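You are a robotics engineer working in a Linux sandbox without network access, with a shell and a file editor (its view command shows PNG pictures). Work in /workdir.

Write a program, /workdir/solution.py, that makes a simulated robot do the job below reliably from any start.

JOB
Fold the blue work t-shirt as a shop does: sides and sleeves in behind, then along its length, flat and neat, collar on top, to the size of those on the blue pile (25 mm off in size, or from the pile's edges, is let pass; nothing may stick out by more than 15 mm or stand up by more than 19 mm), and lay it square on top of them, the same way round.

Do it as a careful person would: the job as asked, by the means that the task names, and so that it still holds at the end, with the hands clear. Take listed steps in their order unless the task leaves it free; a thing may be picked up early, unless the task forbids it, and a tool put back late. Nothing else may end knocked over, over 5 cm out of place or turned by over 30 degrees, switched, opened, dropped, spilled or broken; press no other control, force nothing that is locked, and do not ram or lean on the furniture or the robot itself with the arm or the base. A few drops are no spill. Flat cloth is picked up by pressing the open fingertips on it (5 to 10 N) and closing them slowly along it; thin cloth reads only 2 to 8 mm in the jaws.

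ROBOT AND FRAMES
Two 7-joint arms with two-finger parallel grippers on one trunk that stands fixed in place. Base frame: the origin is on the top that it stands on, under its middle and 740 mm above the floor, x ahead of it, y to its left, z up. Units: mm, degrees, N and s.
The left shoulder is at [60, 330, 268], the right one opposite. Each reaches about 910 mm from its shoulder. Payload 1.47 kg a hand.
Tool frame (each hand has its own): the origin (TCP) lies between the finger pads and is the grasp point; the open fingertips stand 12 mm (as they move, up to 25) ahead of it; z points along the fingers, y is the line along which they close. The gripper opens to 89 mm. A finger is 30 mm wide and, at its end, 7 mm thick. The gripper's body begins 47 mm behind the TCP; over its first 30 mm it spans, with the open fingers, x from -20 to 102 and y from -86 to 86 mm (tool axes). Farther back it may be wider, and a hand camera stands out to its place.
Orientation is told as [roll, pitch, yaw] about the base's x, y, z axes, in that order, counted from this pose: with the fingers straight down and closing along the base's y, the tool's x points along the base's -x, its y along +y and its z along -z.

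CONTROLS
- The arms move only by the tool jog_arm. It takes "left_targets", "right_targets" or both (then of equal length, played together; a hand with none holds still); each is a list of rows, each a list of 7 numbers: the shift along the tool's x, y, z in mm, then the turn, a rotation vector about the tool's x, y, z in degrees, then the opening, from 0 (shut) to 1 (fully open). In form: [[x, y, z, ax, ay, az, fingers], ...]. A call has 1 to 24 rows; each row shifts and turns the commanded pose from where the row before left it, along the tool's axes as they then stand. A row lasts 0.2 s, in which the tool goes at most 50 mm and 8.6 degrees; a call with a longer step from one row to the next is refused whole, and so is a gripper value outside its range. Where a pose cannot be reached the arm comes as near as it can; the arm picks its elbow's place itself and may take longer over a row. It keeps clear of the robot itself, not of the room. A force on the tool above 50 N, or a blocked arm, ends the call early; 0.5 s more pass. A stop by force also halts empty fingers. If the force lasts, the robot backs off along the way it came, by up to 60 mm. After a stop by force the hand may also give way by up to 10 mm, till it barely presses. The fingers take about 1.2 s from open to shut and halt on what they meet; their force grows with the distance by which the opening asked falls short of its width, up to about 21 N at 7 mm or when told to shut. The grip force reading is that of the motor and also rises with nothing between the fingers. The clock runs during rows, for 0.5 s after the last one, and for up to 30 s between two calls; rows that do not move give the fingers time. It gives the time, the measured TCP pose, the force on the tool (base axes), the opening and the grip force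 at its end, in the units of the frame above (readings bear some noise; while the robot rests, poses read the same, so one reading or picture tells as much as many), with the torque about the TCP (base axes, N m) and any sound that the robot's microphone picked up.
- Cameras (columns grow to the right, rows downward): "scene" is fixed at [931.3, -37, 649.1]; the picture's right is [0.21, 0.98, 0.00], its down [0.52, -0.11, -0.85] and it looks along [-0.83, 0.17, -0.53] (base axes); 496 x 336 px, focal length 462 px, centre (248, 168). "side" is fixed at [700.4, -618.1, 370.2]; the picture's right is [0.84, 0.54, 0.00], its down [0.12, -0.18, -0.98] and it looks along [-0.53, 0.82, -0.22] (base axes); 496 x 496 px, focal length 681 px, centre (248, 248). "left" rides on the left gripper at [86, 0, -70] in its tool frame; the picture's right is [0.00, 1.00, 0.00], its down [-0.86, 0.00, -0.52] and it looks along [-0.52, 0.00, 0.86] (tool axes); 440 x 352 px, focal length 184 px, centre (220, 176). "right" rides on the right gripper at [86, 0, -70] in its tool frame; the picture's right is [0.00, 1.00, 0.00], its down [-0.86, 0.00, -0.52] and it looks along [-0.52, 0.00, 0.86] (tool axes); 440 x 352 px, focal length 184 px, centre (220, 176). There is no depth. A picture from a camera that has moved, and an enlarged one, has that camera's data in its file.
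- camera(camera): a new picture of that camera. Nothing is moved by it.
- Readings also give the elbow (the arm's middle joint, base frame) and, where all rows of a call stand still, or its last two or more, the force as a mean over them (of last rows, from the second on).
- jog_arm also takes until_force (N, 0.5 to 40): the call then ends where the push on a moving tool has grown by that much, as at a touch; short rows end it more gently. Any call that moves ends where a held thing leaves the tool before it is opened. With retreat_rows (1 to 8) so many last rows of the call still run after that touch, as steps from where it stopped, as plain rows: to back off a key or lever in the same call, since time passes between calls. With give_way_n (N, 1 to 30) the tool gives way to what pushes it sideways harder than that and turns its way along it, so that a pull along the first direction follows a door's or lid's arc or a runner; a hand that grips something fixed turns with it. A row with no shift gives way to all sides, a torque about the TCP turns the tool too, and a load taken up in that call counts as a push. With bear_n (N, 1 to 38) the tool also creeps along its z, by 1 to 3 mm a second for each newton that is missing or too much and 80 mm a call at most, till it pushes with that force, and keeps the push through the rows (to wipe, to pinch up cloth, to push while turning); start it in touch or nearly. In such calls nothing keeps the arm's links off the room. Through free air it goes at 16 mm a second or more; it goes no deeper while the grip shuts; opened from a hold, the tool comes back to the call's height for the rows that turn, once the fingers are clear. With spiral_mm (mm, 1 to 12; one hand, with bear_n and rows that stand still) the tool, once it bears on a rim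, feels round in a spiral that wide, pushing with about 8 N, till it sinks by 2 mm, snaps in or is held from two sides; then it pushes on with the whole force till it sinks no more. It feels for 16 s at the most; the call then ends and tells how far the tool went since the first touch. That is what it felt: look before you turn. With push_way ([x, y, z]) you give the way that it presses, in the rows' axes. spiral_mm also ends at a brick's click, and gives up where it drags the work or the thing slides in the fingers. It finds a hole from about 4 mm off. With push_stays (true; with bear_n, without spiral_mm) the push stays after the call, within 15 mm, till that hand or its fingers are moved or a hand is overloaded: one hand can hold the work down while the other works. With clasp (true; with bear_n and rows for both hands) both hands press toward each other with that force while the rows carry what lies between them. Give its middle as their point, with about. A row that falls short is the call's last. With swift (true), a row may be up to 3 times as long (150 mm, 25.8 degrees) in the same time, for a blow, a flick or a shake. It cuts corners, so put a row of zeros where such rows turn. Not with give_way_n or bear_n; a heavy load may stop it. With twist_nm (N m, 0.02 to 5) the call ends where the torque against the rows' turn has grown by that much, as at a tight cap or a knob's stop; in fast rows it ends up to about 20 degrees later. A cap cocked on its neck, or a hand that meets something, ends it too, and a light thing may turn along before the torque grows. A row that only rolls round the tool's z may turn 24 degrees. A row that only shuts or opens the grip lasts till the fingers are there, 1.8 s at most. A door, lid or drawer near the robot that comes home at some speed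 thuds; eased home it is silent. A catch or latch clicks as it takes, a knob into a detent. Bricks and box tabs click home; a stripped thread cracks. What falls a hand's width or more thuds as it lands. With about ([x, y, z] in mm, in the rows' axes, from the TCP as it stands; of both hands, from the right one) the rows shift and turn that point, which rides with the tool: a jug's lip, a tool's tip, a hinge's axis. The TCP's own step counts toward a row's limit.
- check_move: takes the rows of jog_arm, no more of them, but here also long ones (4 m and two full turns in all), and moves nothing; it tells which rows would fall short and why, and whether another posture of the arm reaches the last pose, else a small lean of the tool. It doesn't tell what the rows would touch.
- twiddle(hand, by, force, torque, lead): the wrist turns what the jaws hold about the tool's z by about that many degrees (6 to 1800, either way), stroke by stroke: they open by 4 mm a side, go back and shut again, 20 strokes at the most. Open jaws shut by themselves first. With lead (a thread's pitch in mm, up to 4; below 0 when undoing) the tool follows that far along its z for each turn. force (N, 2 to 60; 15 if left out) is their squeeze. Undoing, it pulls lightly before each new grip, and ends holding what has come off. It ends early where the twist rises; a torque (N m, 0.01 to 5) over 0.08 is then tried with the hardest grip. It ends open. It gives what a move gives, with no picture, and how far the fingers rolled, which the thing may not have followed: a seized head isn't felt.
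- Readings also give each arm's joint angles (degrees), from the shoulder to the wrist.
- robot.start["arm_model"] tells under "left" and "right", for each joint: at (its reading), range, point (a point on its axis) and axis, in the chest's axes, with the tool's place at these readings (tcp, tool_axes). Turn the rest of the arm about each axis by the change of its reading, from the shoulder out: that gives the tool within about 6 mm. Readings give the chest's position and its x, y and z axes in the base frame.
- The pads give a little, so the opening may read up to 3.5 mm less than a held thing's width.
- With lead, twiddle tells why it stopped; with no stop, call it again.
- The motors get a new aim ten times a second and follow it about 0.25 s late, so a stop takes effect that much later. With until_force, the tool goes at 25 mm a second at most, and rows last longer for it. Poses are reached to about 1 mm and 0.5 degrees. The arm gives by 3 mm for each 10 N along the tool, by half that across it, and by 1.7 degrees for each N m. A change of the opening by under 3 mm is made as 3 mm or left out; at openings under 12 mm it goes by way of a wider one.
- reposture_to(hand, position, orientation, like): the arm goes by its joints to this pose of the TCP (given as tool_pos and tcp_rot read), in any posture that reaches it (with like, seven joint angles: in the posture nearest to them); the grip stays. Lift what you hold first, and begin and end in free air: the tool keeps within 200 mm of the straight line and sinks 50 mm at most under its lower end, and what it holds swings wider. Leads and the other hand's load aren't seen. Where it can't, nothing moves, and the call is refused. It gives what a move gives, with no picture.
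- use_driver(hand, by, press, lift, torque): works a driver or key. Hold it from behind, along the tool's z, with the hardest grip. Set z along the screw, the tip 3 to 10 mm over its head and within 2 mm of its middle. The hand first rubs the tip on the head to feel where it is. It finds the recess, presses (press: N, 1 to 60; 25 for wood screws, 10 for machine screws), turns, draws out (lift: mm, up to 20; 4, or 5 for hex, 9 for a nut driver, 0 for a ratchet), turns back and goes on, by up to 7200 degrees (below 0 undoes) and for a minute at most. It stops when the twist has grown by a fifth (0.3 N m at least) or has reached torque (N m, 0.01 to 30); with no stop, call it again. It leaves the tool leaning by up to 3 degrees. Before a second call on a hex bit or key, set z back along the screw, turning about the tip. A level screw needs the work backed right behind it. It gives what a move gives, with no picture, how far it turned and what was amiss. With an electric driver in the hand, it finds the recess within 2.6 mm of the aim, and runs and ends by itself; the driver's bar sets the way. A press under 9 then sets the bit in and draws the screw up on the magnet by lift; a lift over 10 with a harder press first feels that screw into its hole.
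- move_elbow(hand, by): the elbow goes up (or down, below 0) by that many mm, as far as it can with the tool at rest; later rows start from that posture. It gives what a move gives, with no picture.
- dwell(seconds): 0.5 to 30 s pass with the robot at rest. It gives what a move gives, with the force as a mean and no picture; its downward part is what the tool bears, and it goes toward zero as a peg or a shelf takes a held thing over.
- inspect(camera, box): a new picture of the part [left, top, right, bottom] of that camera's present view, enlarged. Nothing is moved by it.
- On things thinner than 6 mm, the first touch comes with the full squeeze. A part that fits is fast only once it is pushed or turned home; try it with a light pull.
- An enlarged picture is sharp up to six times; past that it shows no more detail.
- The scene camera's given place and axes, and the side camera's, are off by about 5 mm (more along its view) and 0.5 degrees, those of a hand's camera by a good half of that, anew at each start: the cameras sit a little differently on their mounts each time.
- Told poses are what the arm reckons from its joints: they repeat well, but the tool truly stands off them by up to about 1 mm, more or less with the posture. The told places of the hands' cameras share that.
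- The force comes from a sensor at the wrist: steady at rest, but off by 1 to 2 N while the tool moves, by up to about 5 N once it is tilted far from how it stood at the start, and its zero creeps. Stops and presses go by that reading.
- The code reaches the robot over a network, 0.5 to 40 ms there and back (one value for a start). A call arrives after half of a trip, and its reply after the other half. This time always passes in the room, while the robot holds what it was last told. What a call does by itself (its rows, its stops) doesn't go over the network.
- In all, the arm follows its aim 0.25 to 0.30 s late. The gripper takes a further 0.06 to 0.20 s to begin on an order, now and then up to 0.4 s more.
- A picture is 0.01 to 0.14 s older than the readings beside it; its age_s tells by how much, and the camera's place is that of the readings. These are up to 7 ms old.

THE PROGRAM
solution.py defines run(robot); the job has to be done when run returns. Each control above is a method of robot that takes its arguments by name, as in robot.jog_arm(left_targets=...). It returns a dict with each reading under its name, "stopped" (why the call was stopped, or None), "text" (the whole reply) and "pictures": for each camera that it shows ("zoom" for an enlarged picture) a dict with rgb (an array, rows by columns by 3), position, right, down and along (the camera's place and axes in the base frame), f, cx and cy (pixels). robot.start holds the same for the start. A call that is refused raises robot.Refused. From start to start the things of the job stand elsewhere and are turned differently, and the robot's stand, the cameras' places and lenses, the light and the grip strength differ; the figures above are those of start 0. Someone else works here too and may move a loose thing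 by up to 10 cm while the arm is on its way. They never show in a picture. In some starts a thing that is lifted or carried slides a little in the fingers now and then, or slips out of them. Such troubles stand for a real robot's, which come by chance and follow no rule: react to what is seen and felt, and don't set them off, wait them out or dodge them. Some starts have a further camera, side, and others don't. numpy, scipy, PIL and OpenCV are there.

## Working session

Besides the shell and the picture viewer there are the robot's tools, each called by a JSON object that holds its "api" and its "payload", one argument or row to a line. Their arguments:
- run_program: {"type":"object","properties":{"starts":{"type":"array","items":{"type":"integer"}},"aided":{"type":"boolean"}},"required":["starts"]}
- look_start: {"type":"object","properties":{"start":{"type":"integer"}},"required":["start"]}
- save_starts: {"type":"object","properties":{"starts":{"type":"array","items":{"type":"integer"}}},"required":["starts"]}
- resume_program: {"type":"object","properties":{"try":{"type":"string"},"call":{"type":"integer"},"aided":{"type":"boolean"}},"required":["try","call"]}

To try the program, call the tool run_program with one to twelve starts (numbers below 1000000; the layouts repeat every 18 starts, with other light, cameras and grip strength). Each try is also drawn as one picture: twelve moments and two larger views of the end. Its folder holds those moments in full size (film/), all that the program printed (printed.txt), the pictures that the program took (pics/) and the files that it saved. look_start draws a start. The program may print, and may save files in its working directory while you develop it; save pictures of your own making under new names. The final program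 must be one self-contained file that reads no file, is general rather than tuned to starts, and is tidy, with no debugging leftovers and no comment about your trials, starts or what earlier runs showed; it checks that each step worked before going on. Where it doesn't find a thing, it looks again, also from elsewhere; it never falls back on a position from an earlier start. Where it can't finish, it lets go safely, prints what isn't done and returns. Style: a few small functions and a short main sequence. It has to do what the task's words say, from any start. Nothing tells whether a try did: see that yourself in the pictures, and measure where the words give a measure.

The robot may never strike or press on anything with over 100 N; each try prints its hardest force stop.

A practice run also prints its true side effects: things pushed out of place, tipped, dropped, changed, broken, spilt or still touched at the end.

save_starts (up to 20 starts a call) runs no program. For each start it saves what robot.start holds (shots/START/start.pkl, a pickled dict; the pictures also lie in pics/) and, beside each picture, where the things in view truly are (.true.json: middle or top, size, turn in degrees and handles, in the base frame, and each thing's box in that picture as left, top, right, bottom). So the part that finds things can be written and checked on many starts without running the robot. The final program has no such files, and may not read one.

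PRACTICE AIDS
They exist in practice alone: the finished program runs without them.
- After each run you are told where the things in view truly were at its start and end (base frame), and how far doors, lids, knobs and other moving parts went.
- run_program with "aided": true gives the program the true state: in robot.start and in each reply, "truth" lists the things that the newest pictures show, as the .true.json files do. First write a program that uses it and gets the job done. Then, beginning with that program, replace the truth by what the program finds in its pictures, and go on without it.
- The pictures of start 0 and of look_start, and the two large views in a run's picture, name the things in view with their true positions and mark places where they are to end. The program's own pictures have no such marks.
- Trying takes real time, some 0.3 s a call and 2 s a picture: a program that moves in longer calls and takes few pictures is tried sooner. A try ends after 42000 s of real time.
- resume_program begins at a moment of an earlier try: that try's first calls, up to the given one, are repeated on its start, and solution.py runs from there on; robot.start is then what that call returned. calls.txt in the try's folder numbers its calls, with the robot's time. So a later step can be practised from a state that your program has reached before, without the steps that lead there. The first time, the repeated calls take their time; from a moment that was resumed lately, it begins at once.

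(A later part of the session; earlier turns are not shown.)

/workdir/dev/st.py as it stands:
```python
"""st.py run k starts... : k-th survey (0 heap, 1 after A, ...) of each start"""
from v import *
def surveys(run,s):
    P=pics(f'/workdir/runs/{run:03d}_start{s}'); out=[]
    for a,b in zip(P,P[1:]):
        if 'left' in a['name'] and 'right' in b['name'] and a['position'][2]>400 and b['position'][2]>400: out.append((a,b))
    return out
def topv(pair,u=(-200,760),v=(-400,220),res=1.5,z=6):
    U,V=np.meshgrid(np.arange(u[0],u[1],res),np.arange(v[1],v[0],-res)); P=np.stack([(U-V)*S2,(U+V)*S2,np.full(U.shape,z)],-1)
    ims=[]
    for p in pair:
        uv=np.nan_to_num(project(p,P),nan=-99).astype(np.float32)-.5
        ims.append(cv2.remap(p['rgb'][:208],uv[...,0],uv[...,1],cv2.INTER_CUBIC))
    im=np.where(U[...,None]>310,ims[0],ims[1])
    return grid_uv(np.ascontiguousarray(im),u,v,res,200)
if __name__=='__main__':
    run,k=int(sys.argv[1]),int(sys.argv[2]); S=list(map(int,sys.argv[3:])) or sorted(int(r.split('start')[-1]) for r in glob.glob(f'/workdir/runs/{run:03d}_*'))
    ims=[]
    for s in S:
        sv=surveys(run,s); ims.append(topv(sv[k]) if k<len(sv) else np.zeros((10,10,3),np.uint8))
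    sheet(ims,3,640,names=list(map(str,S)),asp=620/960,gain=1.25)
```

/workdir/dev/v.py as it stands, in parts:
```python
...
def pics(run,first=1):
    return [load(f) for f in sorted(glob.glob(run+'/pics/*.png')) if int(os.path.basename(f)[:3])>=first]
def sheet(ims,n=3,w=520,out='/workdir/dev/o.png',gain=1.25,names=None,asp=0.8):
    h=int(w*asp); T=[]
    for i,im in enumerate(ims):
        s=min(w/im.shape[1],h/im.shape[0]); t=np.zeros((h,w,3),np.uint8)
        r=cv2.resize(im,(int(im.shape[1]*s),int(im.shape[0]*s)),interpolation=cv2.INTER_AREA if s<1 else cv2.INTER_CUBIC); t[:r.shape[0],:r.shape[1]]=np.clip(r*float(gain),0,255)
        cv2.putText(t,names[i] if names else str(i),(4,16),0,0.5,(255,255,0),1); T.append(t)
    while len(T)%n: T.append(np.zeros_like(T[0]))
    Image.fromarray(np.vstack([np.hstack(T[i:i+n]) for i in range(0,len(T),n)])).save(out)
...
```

View /workdir/dev/o.png

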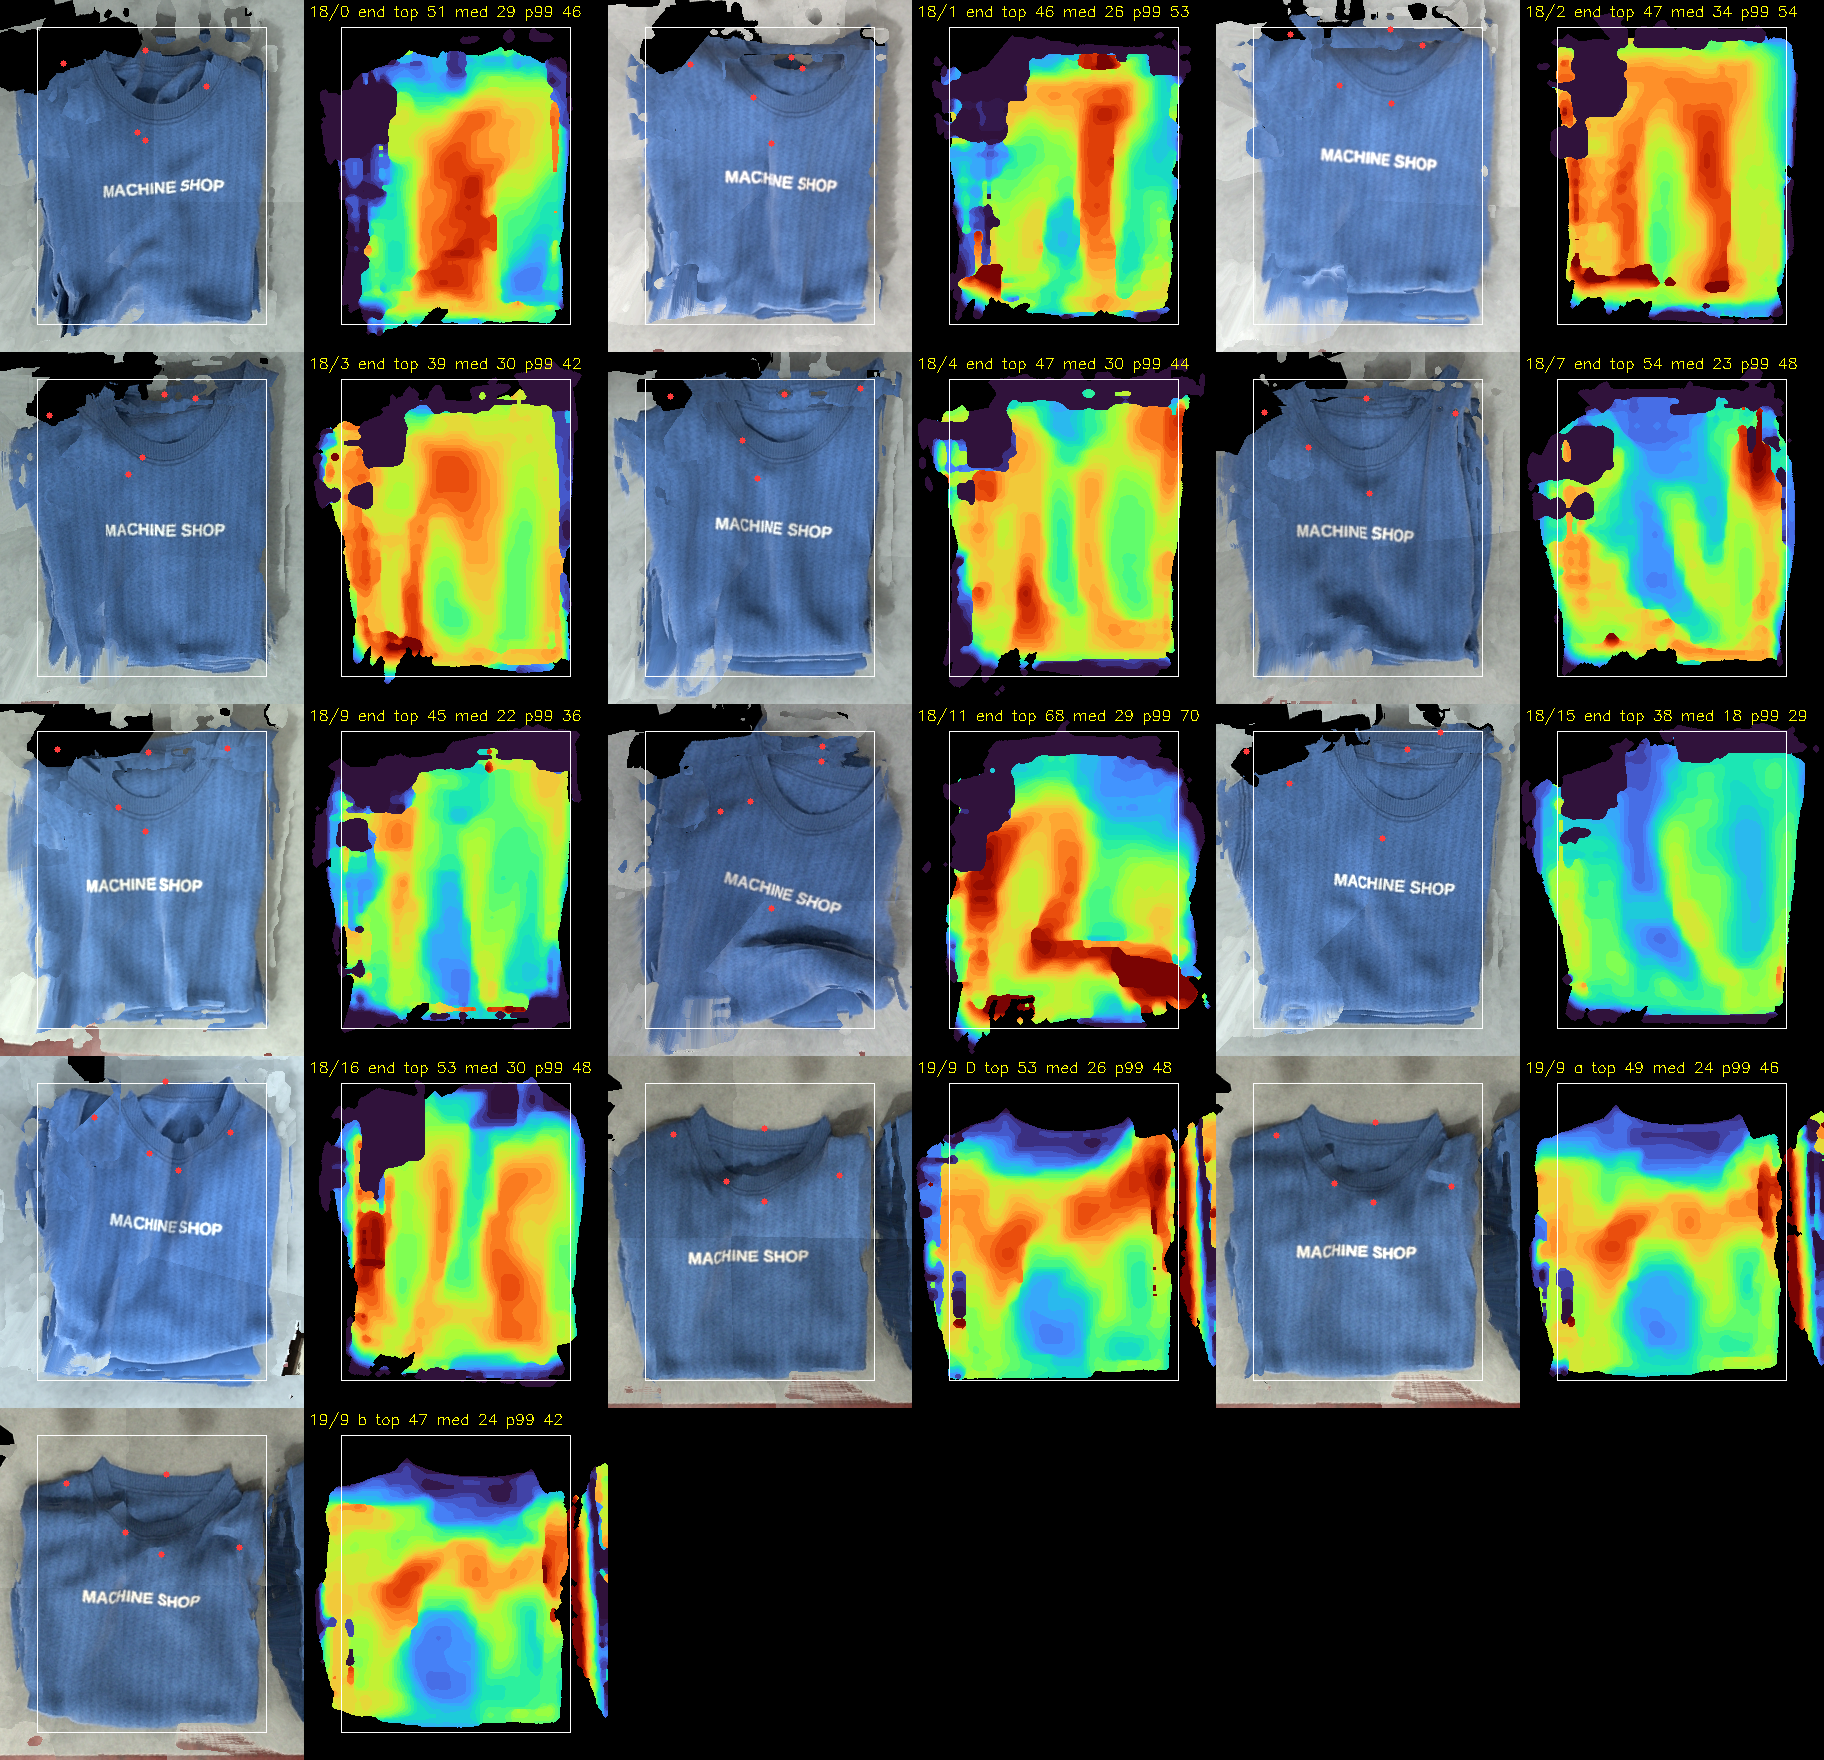

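View /workdir/runs/018_start3/film.png

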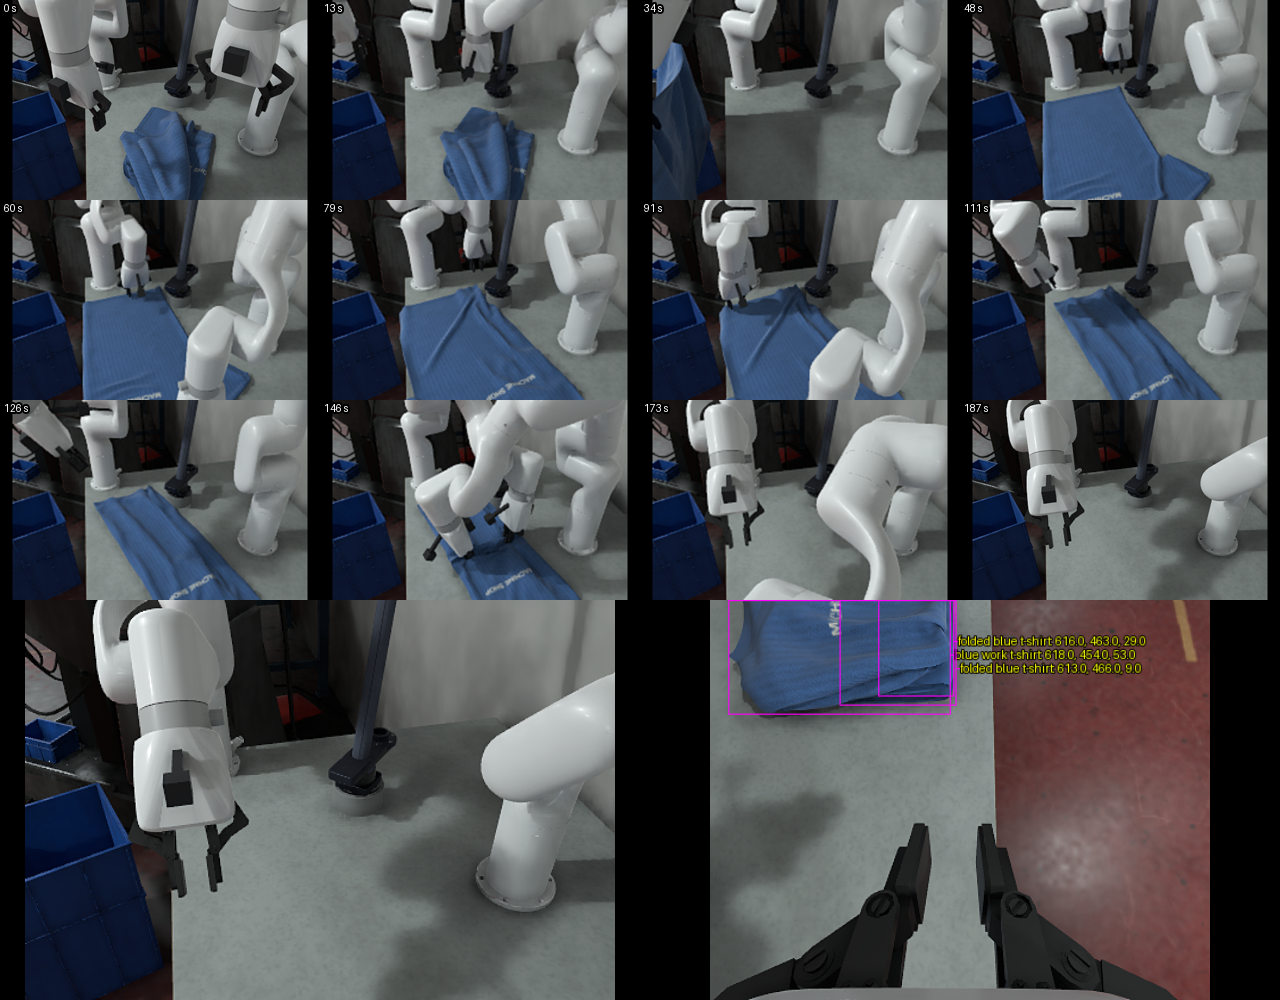

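```bash
cd /workdir/dev; which gcc cc clang g++ tcc; python3 -c "import numba" ; python3 st.py 18 1 1 2 3 7 9 15; cp o.png o1.png; python3 st.py 18 2 1 2 3 7 9 15; python3 -c "
from PIL import Image
a,b=Image.open('o1.png'),Image.open('o.png'); c=Image.new('RGB',(a.width,a.height+b.height)); c.paste(a,(0,0)); c.paste(b,(0,a.height)); c.save('o.png')"
```

```text
which: no gcc in (/usr/local/sbin:/usr/local/bin:/usr/sbin:/usr/bin:/sbin:/bin)
which: no cc in (/usr/local/sbin:/usr/local/bin:/usr/sbin:/usr/bin:/sbin:/bin)
which: no clang in (/usr/local/sbin:/usr/local/bin:/usr/sbin:/usr/bin:/sbin:/bin)
which: no g++ in (/usr/local/sbin:/usr/local/bin:/usr/sbin:/usr/bin:/sbin:/bin)
which: no tcc in (/usr/local/sbin:/usr/local/bin:/usr/sbin:/usr/bin:/sbin:/bin)
Traceback (most recent call last):
  File "<string>", line 1, in <module>
    import numba
ModuleNotFoundError: No module named 'numba'
```

View /workdir/dev/o.png

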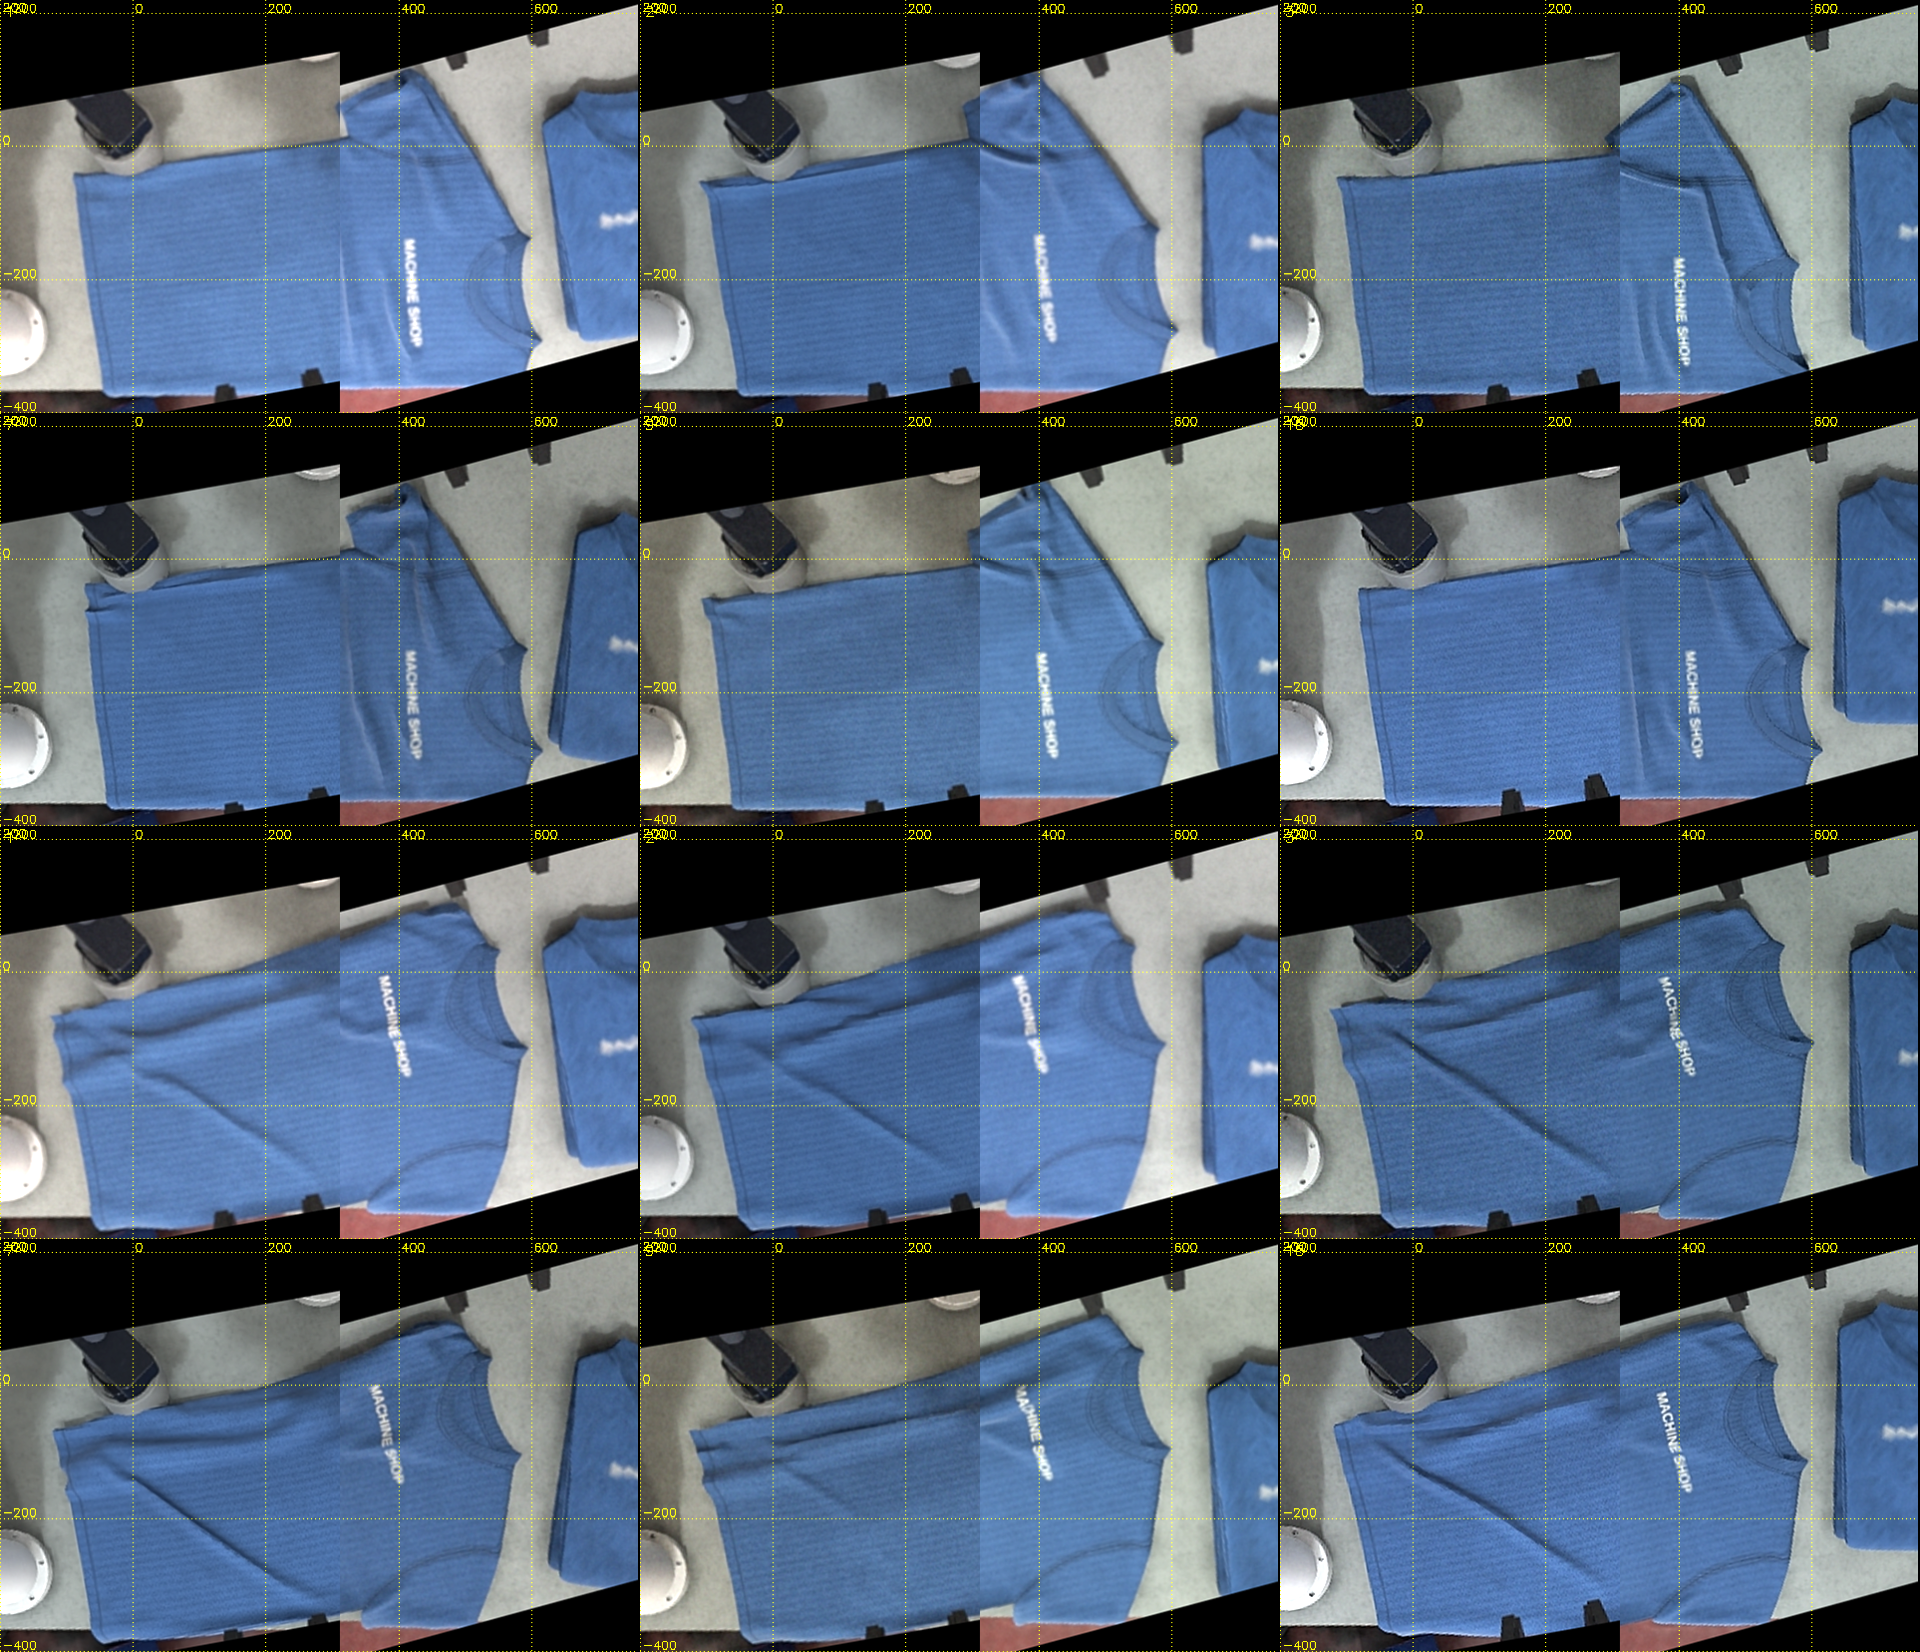

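```bash
cd /workdir/dev; for r in 019_start9 016_start7 015_start7; do echo == $r; cut -c1-250 ../runs/$r/log.txt | sed 's/ q\[[^]]*\]//g' | head -42; done
```

```text
== 019_start9
1 D t161.4 r57 |l [567, -23, 342] F[0.8, -0.1, -1.4] w6.5 |r [406, -22, 342] F[0.0, 0.6, -0.7] w6.5  
2 D t164.4 r98 |l [548, -306, 15] F[0.8, 0.9, 4.2] w6.8 |r [384, -304, 16] F[0.6, 1.0, 5.1] w6.5  
3 D t167.3 r140 |l [548, -306, 16] F[0.8, -0.4, -0.4] w26.4 |r [385, -304, 17] F[0.3, 0.1, 0.7] w26.4  
4 D t168.9 r154 |l [518, -338, 124] F[0.8, -0.2, -0.4] w26.4 |r [352, -339, 123] F[0.1, 0.2, -0.4] w26.4  
5 D t171.0 r155 |l [749, -99, 250] F[-0.1, 0.2, -0.1] w26.4 |r [352, -338, 123] F[0.3, 0.4, 0.1] w26.4  
6 stereo t174.1 r157 |l [749, -99, 250] F[0.1, -0.2, 0.2] w26.4 |r [336, -100, 174] F[0.2, 0.1, -0.3] w26.4  
7 stereo t175.4 r158 |l [749, -99, 250] F[-0.0, -0.3, 0.2] w26.4 |r [336, -101, 175] F[0.2, 0.2, -0.2] w88.8  
   pic 8 right [[356, -28, 7], [565, -80, 2], [471, -112, 25], [423, -86, 8], [470, -21, 2]] top 53.0 pile[776, -139, 29]/6 pile[771, -135, 9]/3
9 stereo t176.8 r159 |l [749, -99, 250] F[0.3, -0.0, 0.2] w26.4 |r [477, -100, 174] F[0.1, 0.4, 0.0] w88.8  
   pic 10 right [[356, -28, 7], [565, -80, 2], [471, -112, 25], [423, -86, 8], [470, -21, 2]] top 53.0 pile[776, -139, 29]/6 pile[771, -135, 9]/3
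11 stereo t178.8 r160 |l [749, -99, 250] F[0.3, -0.0, 0.0] w26.4 |r [476, -219, 174] F[0.5, 0.4, -0.2] w88.8  
   pic 12 right [[356, -28, 7], [565, -80, 2], [471, -112, 25], [423, -86, 8], [470, -21, 2]] top 53.0 pile[776, -139, 29]/6 pile[771, -135, 9]/3
13 stereo t180.7 r162 |l [749, -99, 250] F[0.1, -0.0, -0.1] w26.4 |r [336, -221, 175] F[0.6, 0.2, -0.1] w88.8  
   pic 14 right [[356, -28, 7], [565, -80, 2], [471, -112, 25], [423, -86, 8], [470, -21, 2]] top 53.0 pile[776, -139, 29]/6 pile[771, -135, 9]/3
15 D t182.5 r163 |l [749, -100, 250] F[0.4, 0.1, 0.1] w26.4 |r [150, -400, 200] F[0.3, 0.1, -0.1] w88.8  
16 D t185.1 r165 |l [553, 84, 344] F[-0.4, -0.1, -1.4] w26.8 |r [151, -400, 200] F[0.4, 0.1, -0.1] w88.8  
   pic 17 left [[356, -28, 7], [565, -80, 2], [471, -112, 25], [423, -86, 8], [470, -21, 2]] top 53.0
{'name': 'a', 'back': 72, 'span': 175, 'open': 0.7, 'n': 8, 'force': 9, 'need': 10.5, 'ten': 3, 'force9': 5}
PACK 158.86329938843846 173.12938797473907 -145.45747554302216 2.6747055
18 e2 t187.5 r167 |l [554, 84, 344] F[-0.4, -0.5, -1.5] w26.8 |r [360, -69, 120] F[0.2, 0.5, 0.1] w88.8  
19 e2 t190.7 r168 |l [534, -60, 120] F[0.2, 0.4, 0.1] w26.4 |r [360, -69, 120] F[0.4, 0.5, 0.0] w88.8  
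20 e2 t193.1 r183 |l [535, -59, 24] F[0.2, 0.2, 0.7] w62.8 |r [360, -67, 24] F[0.3, -0.0, 0.3] w61.9  
21 e2 t203.9 r369 |l [537, -62, 8] F[-0.3, 0.0, 8.9] w8.4 |r [367, -66, 12] F[1.1, 0.6, 9.5] w9.2  
   pic 22 scene [[368, -37, 9], [568, -73, 1], [474, -94, 21], [428, -73, 5], [470, -21, 21]] top 45.0 pile[776, -139, 29]/6 pile[771, -135, 9]/3
   pic 23 side [[368, -37, 9], [568, -73, 1], [474, -94, 21], [428, -73, 5], [470, -21, 21]] top 45.0 pile[776, -139, 29]/6 pile[771, -135, 9]/3
TOO THIN
24 e2 t207.1 r419 |l [535, -59, 5] F[0.1, 0.6, 2.4] w62.8 |r [364, -67, 8] F[0.4, 0.7, 2.9] w62.4  
25 e2 t208.2 r431 |l [535, -59, 94] F[0.4, 0.5, 0.1] w62.8 |r [364, -67, 96] F[0.1, 0.1, 0.0] w61.9  
   pic 26 scene [[351, -30, 4], [569, -93, 1], [472, -113, 22], [424, -90, 5], [474, -13, 2]] top 49.0 pile[776, -139, 29]/6 pile[771, -135, 9]/3
   pic 27 side [[351, -30, 4], [569, -93, 1], [472, -113, 22], [424, -90, 5], [474, -13, 2]] top 49.0 pile[776, -139, 29]/6 pile[771, -135, 9]/3
28 e2 t210.0 r434 |l [750, -100, 249] F[0.1, 0.4, 0.0] w62.8 |r [364, -67, 96] F[0.3, 0.1, 0.0] w61.9  
29 stereo t211.2 r434 |l [750, -100, 250] F[0.3, 0.3, 0.2] w62.8 |r [335, -101, 175] F[0.4, 0.4, -0.3] w61.9  
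30 stereo t212.5 r435 |l [750, -99, 250] F[0.2, 0.4, 0.0] w62.8 |r [337, -100, 174] F[0.4, 0.4, -0.2] w88.8  
   pic 31 right [[351, -30, 4], [569, -93, 1], [472, -113, 22], [424, -90, 5], [474, -13, 2]] top 49.0 pile[776, -139, 29]/6 pile[771, -135, 9]/3
32 stereo t214.5 r437 |l [750, -100, 249] F[0.3, 0.3, -0.1] w62.8 |r [475, -98, 174] F[0.4, 0.5, -0.1] w88.8  
   pic 33 right [[351, -30, 4], [569, -93, 1], [472, -113, 22], [424, -90, 5], [474, -13, 2]] top 49.0 pile[776, -139, 29]/6 pile[771, -135, 9]/3
34 stereo t216.5 r438 |l [750, -100, 249] F[0.3, 0.4, 0.1] w62.8 |r [476, -220, 174] F[0.3, 0.4, 0.0] w88.8  
   pic 35 right [[351, -30, 4], [569, -93, 1], [472, -113, 22], [424, -90, 5], [474, -13, 2]] top 49.0 pile[776, -139, 29]/6 pile[771, -135, 9]/3
36 stereo t218.5 r440 |l [750, -100, 250] F[0.3, 0.4, 0.2] w62.8 |r [338, -221, 174] F[0.5, 0.5, -0.2] w88.8  
   pic 37 right [[351, -30, 4], [569, -93, 1], [472, -113, 22], [424, -90, 5], [474, -13, 2]] top 49.0 pile[776, -139, 29]/6 pile[771, -135, 9]/3
38 e2 t220.2 r441 |l [750, -100, 250] F[0.2, 0.6, -0.2] w62.8 |r [150, -400, 200] F[0.5, 0.1, -0.1] w88.8  
39 e2 t222.8 r443 |l [554, 84, 345] F[-0.6, -0.3, -1.8] w62.8 |r [151, -399, 200] F[0.4, 0.1, -0.1] w88.8  
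== 016_start7
{'s': 220, 'rh': 3, 'il': 68, 'ir': 70, 'll': -20, 'lr': 12, 'jaws': 0.6, 'force': 8, 'n': 5, 'dten': 2, 'dten2': 5, 'swl': 25, 'swr': 22, 'drag': [30, -100], 'y1': -72, 'leans': (15, 58), 'inr': 4, 'inl': 0, 'phi': 0, 'top': 332, 'extra': 12, 'kink'
1 D pinch t96.0 r2 |l [630, -47, 305] F[0.8, -0.5, -1.1] w26.8 |r [223, -52, 109] F[0.1, -0.2, -0.3] w26.0 
2 D pinch t97.5 r3 |l [376, -175, 111] F[-0.8, 0.4, -0.2] w26.8 |r [223, -52, 110] F[-0.0, -0.3, -0.3] w26.0 
3 D pinch t99.9 r20 |l [278, -174, 8] F[-0.8, -0.1, 1.2] w53.6 |r [242, -52, 8] F[0.4, -0.1, -0.2] w53.2 
4 D pinch t104.4 r98 |l [277, -175, 8] F[-1.6, 0.8, 9.5] w8.0 |r [244, -52, 6] F[-0.8, -0.8, 8.9] w6.8 
5 D drag t105.6 r120 |l [312, -272, 8] F[-1.0, 2.1, 6.5] w7.6 |r [272, -153, 7] F[-0.1, 0.8, 3.2] w6.4 
   pic scene [[-21, -163, 2], [30, -305, 2], [435, -56, 11], [468, -177, 1], [564, -78, 2]] top 37.0 open 0.46
7 D regrip t106.8 r141 |l [312, -272, 9] F[-1.3, 1.8, 6.3] w7.6 |r [271, -153, 7] F[0.1, 0.4, 3.6] w23.2 
8 D regrip t108.5 r169 |l [312, -272, 9] F[-1.4, 1.8, 6.1] w7.6 |r [273, -156, 16] F[-0.6, 0.1, 2.1] w23.6 
   pic right [[-21, -163, 2], [30, -305, 2], [435, -56, 11], [469, -177, 1], [564, -78, 2]] top 37.0 open 0.46
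10 D regrip t109.9 r193 |l [312, -272, 9] F[-1.3, 1.8, 6.1] w7.6 |r [274, -156, 16] F[-0.3, -0.1, 2.4] w6.8 
11 D regrip t112.0 r228 |l [312, -272, 10] F[-0.4, 0.4, 0.4] w22.4 |r [274, -156, 16] F[-0.3, -0.1, 2.5] w6.8 
12 D regrip t113.5 r254 |l [313, -276, 8] F[1.3, 0.6, 11.0] w22.8 |r [274, -156, 16] F[-0.1, -0.3, 2.4] w6.8 
13 D regrip t115.1 r281 |l [313, -276, 8] F[0.2, 0.8, 10.7] w7.2 |r [274, -156, 16] F[-0.4, -0.1, 2.2] w6.8 
14 D lift t118.0 r327 |l [527, -151, 396] F[-0.1, -0.6, -1.0] w6.4 |r [399, -131, 398] F[0.1, 0.1, -2.2] w6.4 
   pic scene [[387, -135, 68], [524, -144, 91], [428, -110, 161], [404, -144, 159], [496, -107, 75]] top 422.0 open 0.07
   pic side [[387, -136, 68], [524, -142, 91], [428, -110, 161], [404, -144, 159], [496, -107, 75]] top 422.0 open 0.07
phi 13.0 [[489, 483, 503, 542, 585], [622, 602, 598, 606, 615]]
17 D over t121.2 r370 |l [789, 77, 403] F[0.1, -0.6, -1.6] w6.4 |r [664, 63, 374] F[-0.1, -0.1, -2.4] w6.4 
   pic scene [[740, 71, 51], [823, 68, 99], [743, 115, 152], [717, 69, 142], [805, 94, 80]] top 433.0 open 0.08
   pic side [[740, 74, 51], [823, 68, 99], [743, 115, 152], [717, 71, 142], [806, 96, 80]] top 433.0 open 0.08
20 D drape t124.3 r420 |l [833, -266, 58] F[0.3, 0.7, 1.3] w6.8 |r [702, -250, 62] F[0.0, 1.7, 3.0] w6.8 
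21 D off t127.1 r469 |l [833, -266, 57] F[-0.1, -0.6, -0.1] w26.8 |r [703, -250, 63] F[0.2, -0.5, -1.3] w26.4 
22 D off t129.1 r488 |l [810, -299, 146] F[-0.1, -0.5, -0.7] w26.8 |r [678, -285, 145] F[0.2, -0.1, -1.8] w26.8 
23 D off t131.1 r490 |l [763, -119, 305] F[0.6, -0.6, -1.0] w88.8 |r [401, -330, 200] F[0.1, 0.1, -1.0] w88.8 
   pic left [[725, 40, 53], [835, 6, 43], [753, -22, 70], [713, -28, 50], [806, 45, 41]] top 94.0 open 0.26
25 D off t132.5 r491 |l [694, -190, 174] F[0.8, -0.4, -0.8] w88.8 |r [400, -330, 201] F[-0.0, -0.3, -1.0] w88.8 
   pic left [[725, 40, 53], [835, 6, 43], [753, -22, 70], [713, -28, 50], [806, 45, 41]] top 94.0 open 0.26
27 D off t134.4 r493 |l [833, -190, 176] F[0.6, -0.9, -0.9] w88.8 |r [400, -330, 200] F[0.0, 0.0, -1.1] w88.8 
   pic left [[725, 40, 53], [835, 6, 43], [753, -22, 70], [713, -28, 50], [806, 45, 41]] top 94.0 open 0.26
29 D off t136.4 r494 |l [834, -70, 174] F[0.7, -0.7, -0.9] w88.8 |r [400, -330, 201] F[0.3, -0.1, -1.0] w88.8 
   pic left [[725, 40, 53], [835, 6, 43], [753, -22, 70], [713, -28, 50], [806, 45, 41]] top 94.0 open 0.26
31 D off t138.4 r496 |l [694, -69, 174] F[0.8, -0.8, -1.2] w88.8 |r [400, -330, 200] F[-0.1, -0.2, -1.1] w88.8 
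   pic left [[725, 40, 53], [835, 6, 43], [753, -22, 70], [713, -28, 50], [806, 45, 41]] top 94.0 open 0.26
== 015_start7
{'il': 38, 'ir': 38, 'll': -10, 'lr': 0, 'jaws': 0.6, 'force': 8, 'n': 5, 'dten': 4, 'dten2': 5, 'swl': 25, 'swr': 22, 'drag': [35, -125], 'y1': -72, 'leans': (22, 58), 'inr': 4, 'inl': 4, 'phi': 8.5, 'extra': 10, 'kink': 8, 'bias': 8, 'roll': 0, 'ds
1 D pinch t95.7 r2 |l [630, -47, 305] F[0.5, -0.6, -1.0] w26.8 |r [210, -22, 110] F[0.1, -0.1, -0.3] w26.0 
2 D pinch t97.3 r3 |l [380, -205, 110] F[-0.8, -0.2, -0.2] w26.8 |r [210, -22, 110] F[0.3, -0.0, 0.1] w26.0 
3 D pinch t98.8 r7 |l [282, -203, 9] F[-0.8, 0.8, -0.2] w53.6 |r [230, -22, 8] F[0.0, 0.0, -0.3] w53.2 
4 D pinch t103.0 r76 |l [282, -204, 6] F[-0.7, 0.0, 6.9] w7.6 |r [233, -21, 5] F[-0.1, -0.2, 7.8] w8.0 
5 D drag t104.2 r101 |l [325, -328, 6] F[-0.6, 0.6, 2.6] w7.2 |r [264, -147, 5] F[-0.1, 0.9, 3.0] w8.0 
   pic scene [[-23, -222, 2], [43, -366, 2], [451, -88, 11], [476, -211, 1], [578, -121, 2]] top 36.0 open 0.47
7 D regrip t105.3 r123 |l [325, -328, 6] F[-0.8, 0.8, 2.8] w7.2 |r [263, -148, 5] F[0.2, 0.1, 2.6] w22.8 
8 D regrip t107.3 r160 |l [325, -329, 6] F[-0.8, 1.1, 2.8] w7.2 |r [266, -151, 17] F[0.3, 0.4, -1.2] w22.8 
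   pic right [[-24, -222, 2], [43, -366, 2], [452, -88, 11], [475, -212, 1], [578, -122, 2]] top 39.0 open 0.47
10 D regrip t108.9 r191 |l [325, -329, 6] F[-0.9, 1.2, 2.8] w7.2 |r [266, -151, 17] F[0.1, 0.1, -1.4] w8.0 
11 D regrip t110.0 r210 |l [325, -329, 6] F[-0.6, 0.3, 2.7] w22.8 |r [266, -151, 17] F[0.1, 0.1, -1.6] w8.0 
12 D regrip t111.5 r234 |l [326, -333, 11] F[0.4, 0.2, -0.5] w23.2 |r [266, -151, 17] F[0.1, 0.1, -1.5] w8.0 
13 D regrip t113.6 r269 |l [325, -333, 10] F[0.8, -0.1, 0.5] w5.2 |r [266, -151, 17] F[0.1, 0.2, -1.6] w8.0 
   pic scene [[-24, -225, 2], [40, -367, 1], [451, -89, 11], [477, -211, 1], [578, -121, 2]] top 37.0 open 0.47
   pic side [[-24, -225, 2], [40, -367, 1], [451, -89, 11], [477, -211, 1], [578, -121, 2]] top 37.0 open 0.47
16 D lift t116.8 r318 |l [595, -165, 400] F[0.1, -0.4, -1.1] w4.8 |r [401, -131, 400] F[0.1, -0.0, -2.3] w7.6 
   pic scene [[415, -138, 78], [581, -167, 91], [509, -147, 131], [465, -145, 156], [512, -116, 67]] top 416.0 open 0.08
   pic side [[416, -137, 78], [581, -168, 91], [508, -148, 131], [465, -145, 156], [512, -117, 67]] top 416.0 open 0.08
19 D over t119.8 r363 |l [849, 79, 404] F[0.1, -0.6, -1.6] w4.4 |r [655, 72, 378] F[0.2, 0.2, -2.4] w7.2 
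   pic scene [[706, 55, 60], [865, 59, 94], [782, 69, 126], [742, 65, 142], [800, 92, 60]] top 421.0 open 0.08
   pic side [[705, 57, 60], [865, 61, 94], [783, 71, 126], [742, 67, 141], [800, 95, 60]] top 421.0 open 0.08
22 D drape t122.8 r417 |l [868, -269, 59] F[0.5, 0.2, 1.7] w4.8 |r [668, -246, 62] F[-0.4, 2.6, 3.5] w8.0 
   pic scene [[702, 47, 52], [870, 1, 44], [781, -22, 45], [741, -23, 48], [803, 64, 41]] top 78.0 open 0.29
   pic side [[702, 47, 52], [870, 1, 44], [781, -22, 45], [741, -23, 48], [803, 64, 41]] top 78.0 open 0.29
25 D off t126.0 r474 |l [867, -269, 57] F[0.1, -0.8, -0.5] w26.8 |r [669, -245, 62] F[-0.0, -0.3, -1.4] w26.4 
26 D off t127.9 r493 |l [844, -302, 147] F[-0.0, -0.7, -0.8] w26.8 |r [644, -280, 144] F[-0.0, -0.3, -1.7] w26.4 
27 D off t130.5 r495 |l [763, -120, 304] F[0.8, -0.9, -0.9] w88.8 |r [401, -331, 201] F[0.2, -0.1, -1.1] w44.0 
   pic left [[702, 46, 51], [870, 1, 44], [781, -22, 44], [741, -23, 48], [801, 63, 41]] top 78.0 open 0.3
   pic side [[702, 46, 51], [870, 1, 44], [781, -22, 44], [741, -23, 48], [801, 63, 41]] top 78.0 open 0.3
   pic scene [[702, 46, 51], [870, 1, 44], [781, -22, 44], [741, -23, 48], [801, 63, 41]] top 78.0 open 0.3
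```

```bash
cd /workdir/dev; python3 -c "
from v import *
ims=[];N=[]
for r in ('015_start7','016_start7','014_start7'):
    for p in pics('/workdir/runs/'+r):
        if 'side' in p['name'] or 'scene' in p['name']: ims.append(p['rgb']); N.append(r[:3]+p['name'])
print(N)
sheet(ims[:15],5,390,names=N,asp=1)
"
```

```text
['015087_scene', '015096_scene', '015097_side', '015099_scene', '015100_side', '015102_scene', '015103_side', '015105_scene', '015106_side', '015112_side', '015113_scene', '016087_scene', '016098_scene', '016099_side', '016101_scene', '016102_side', '014088_scene', '014089_side', '014091_scene', '014092_side', '014094_scene', '014095_side']
```

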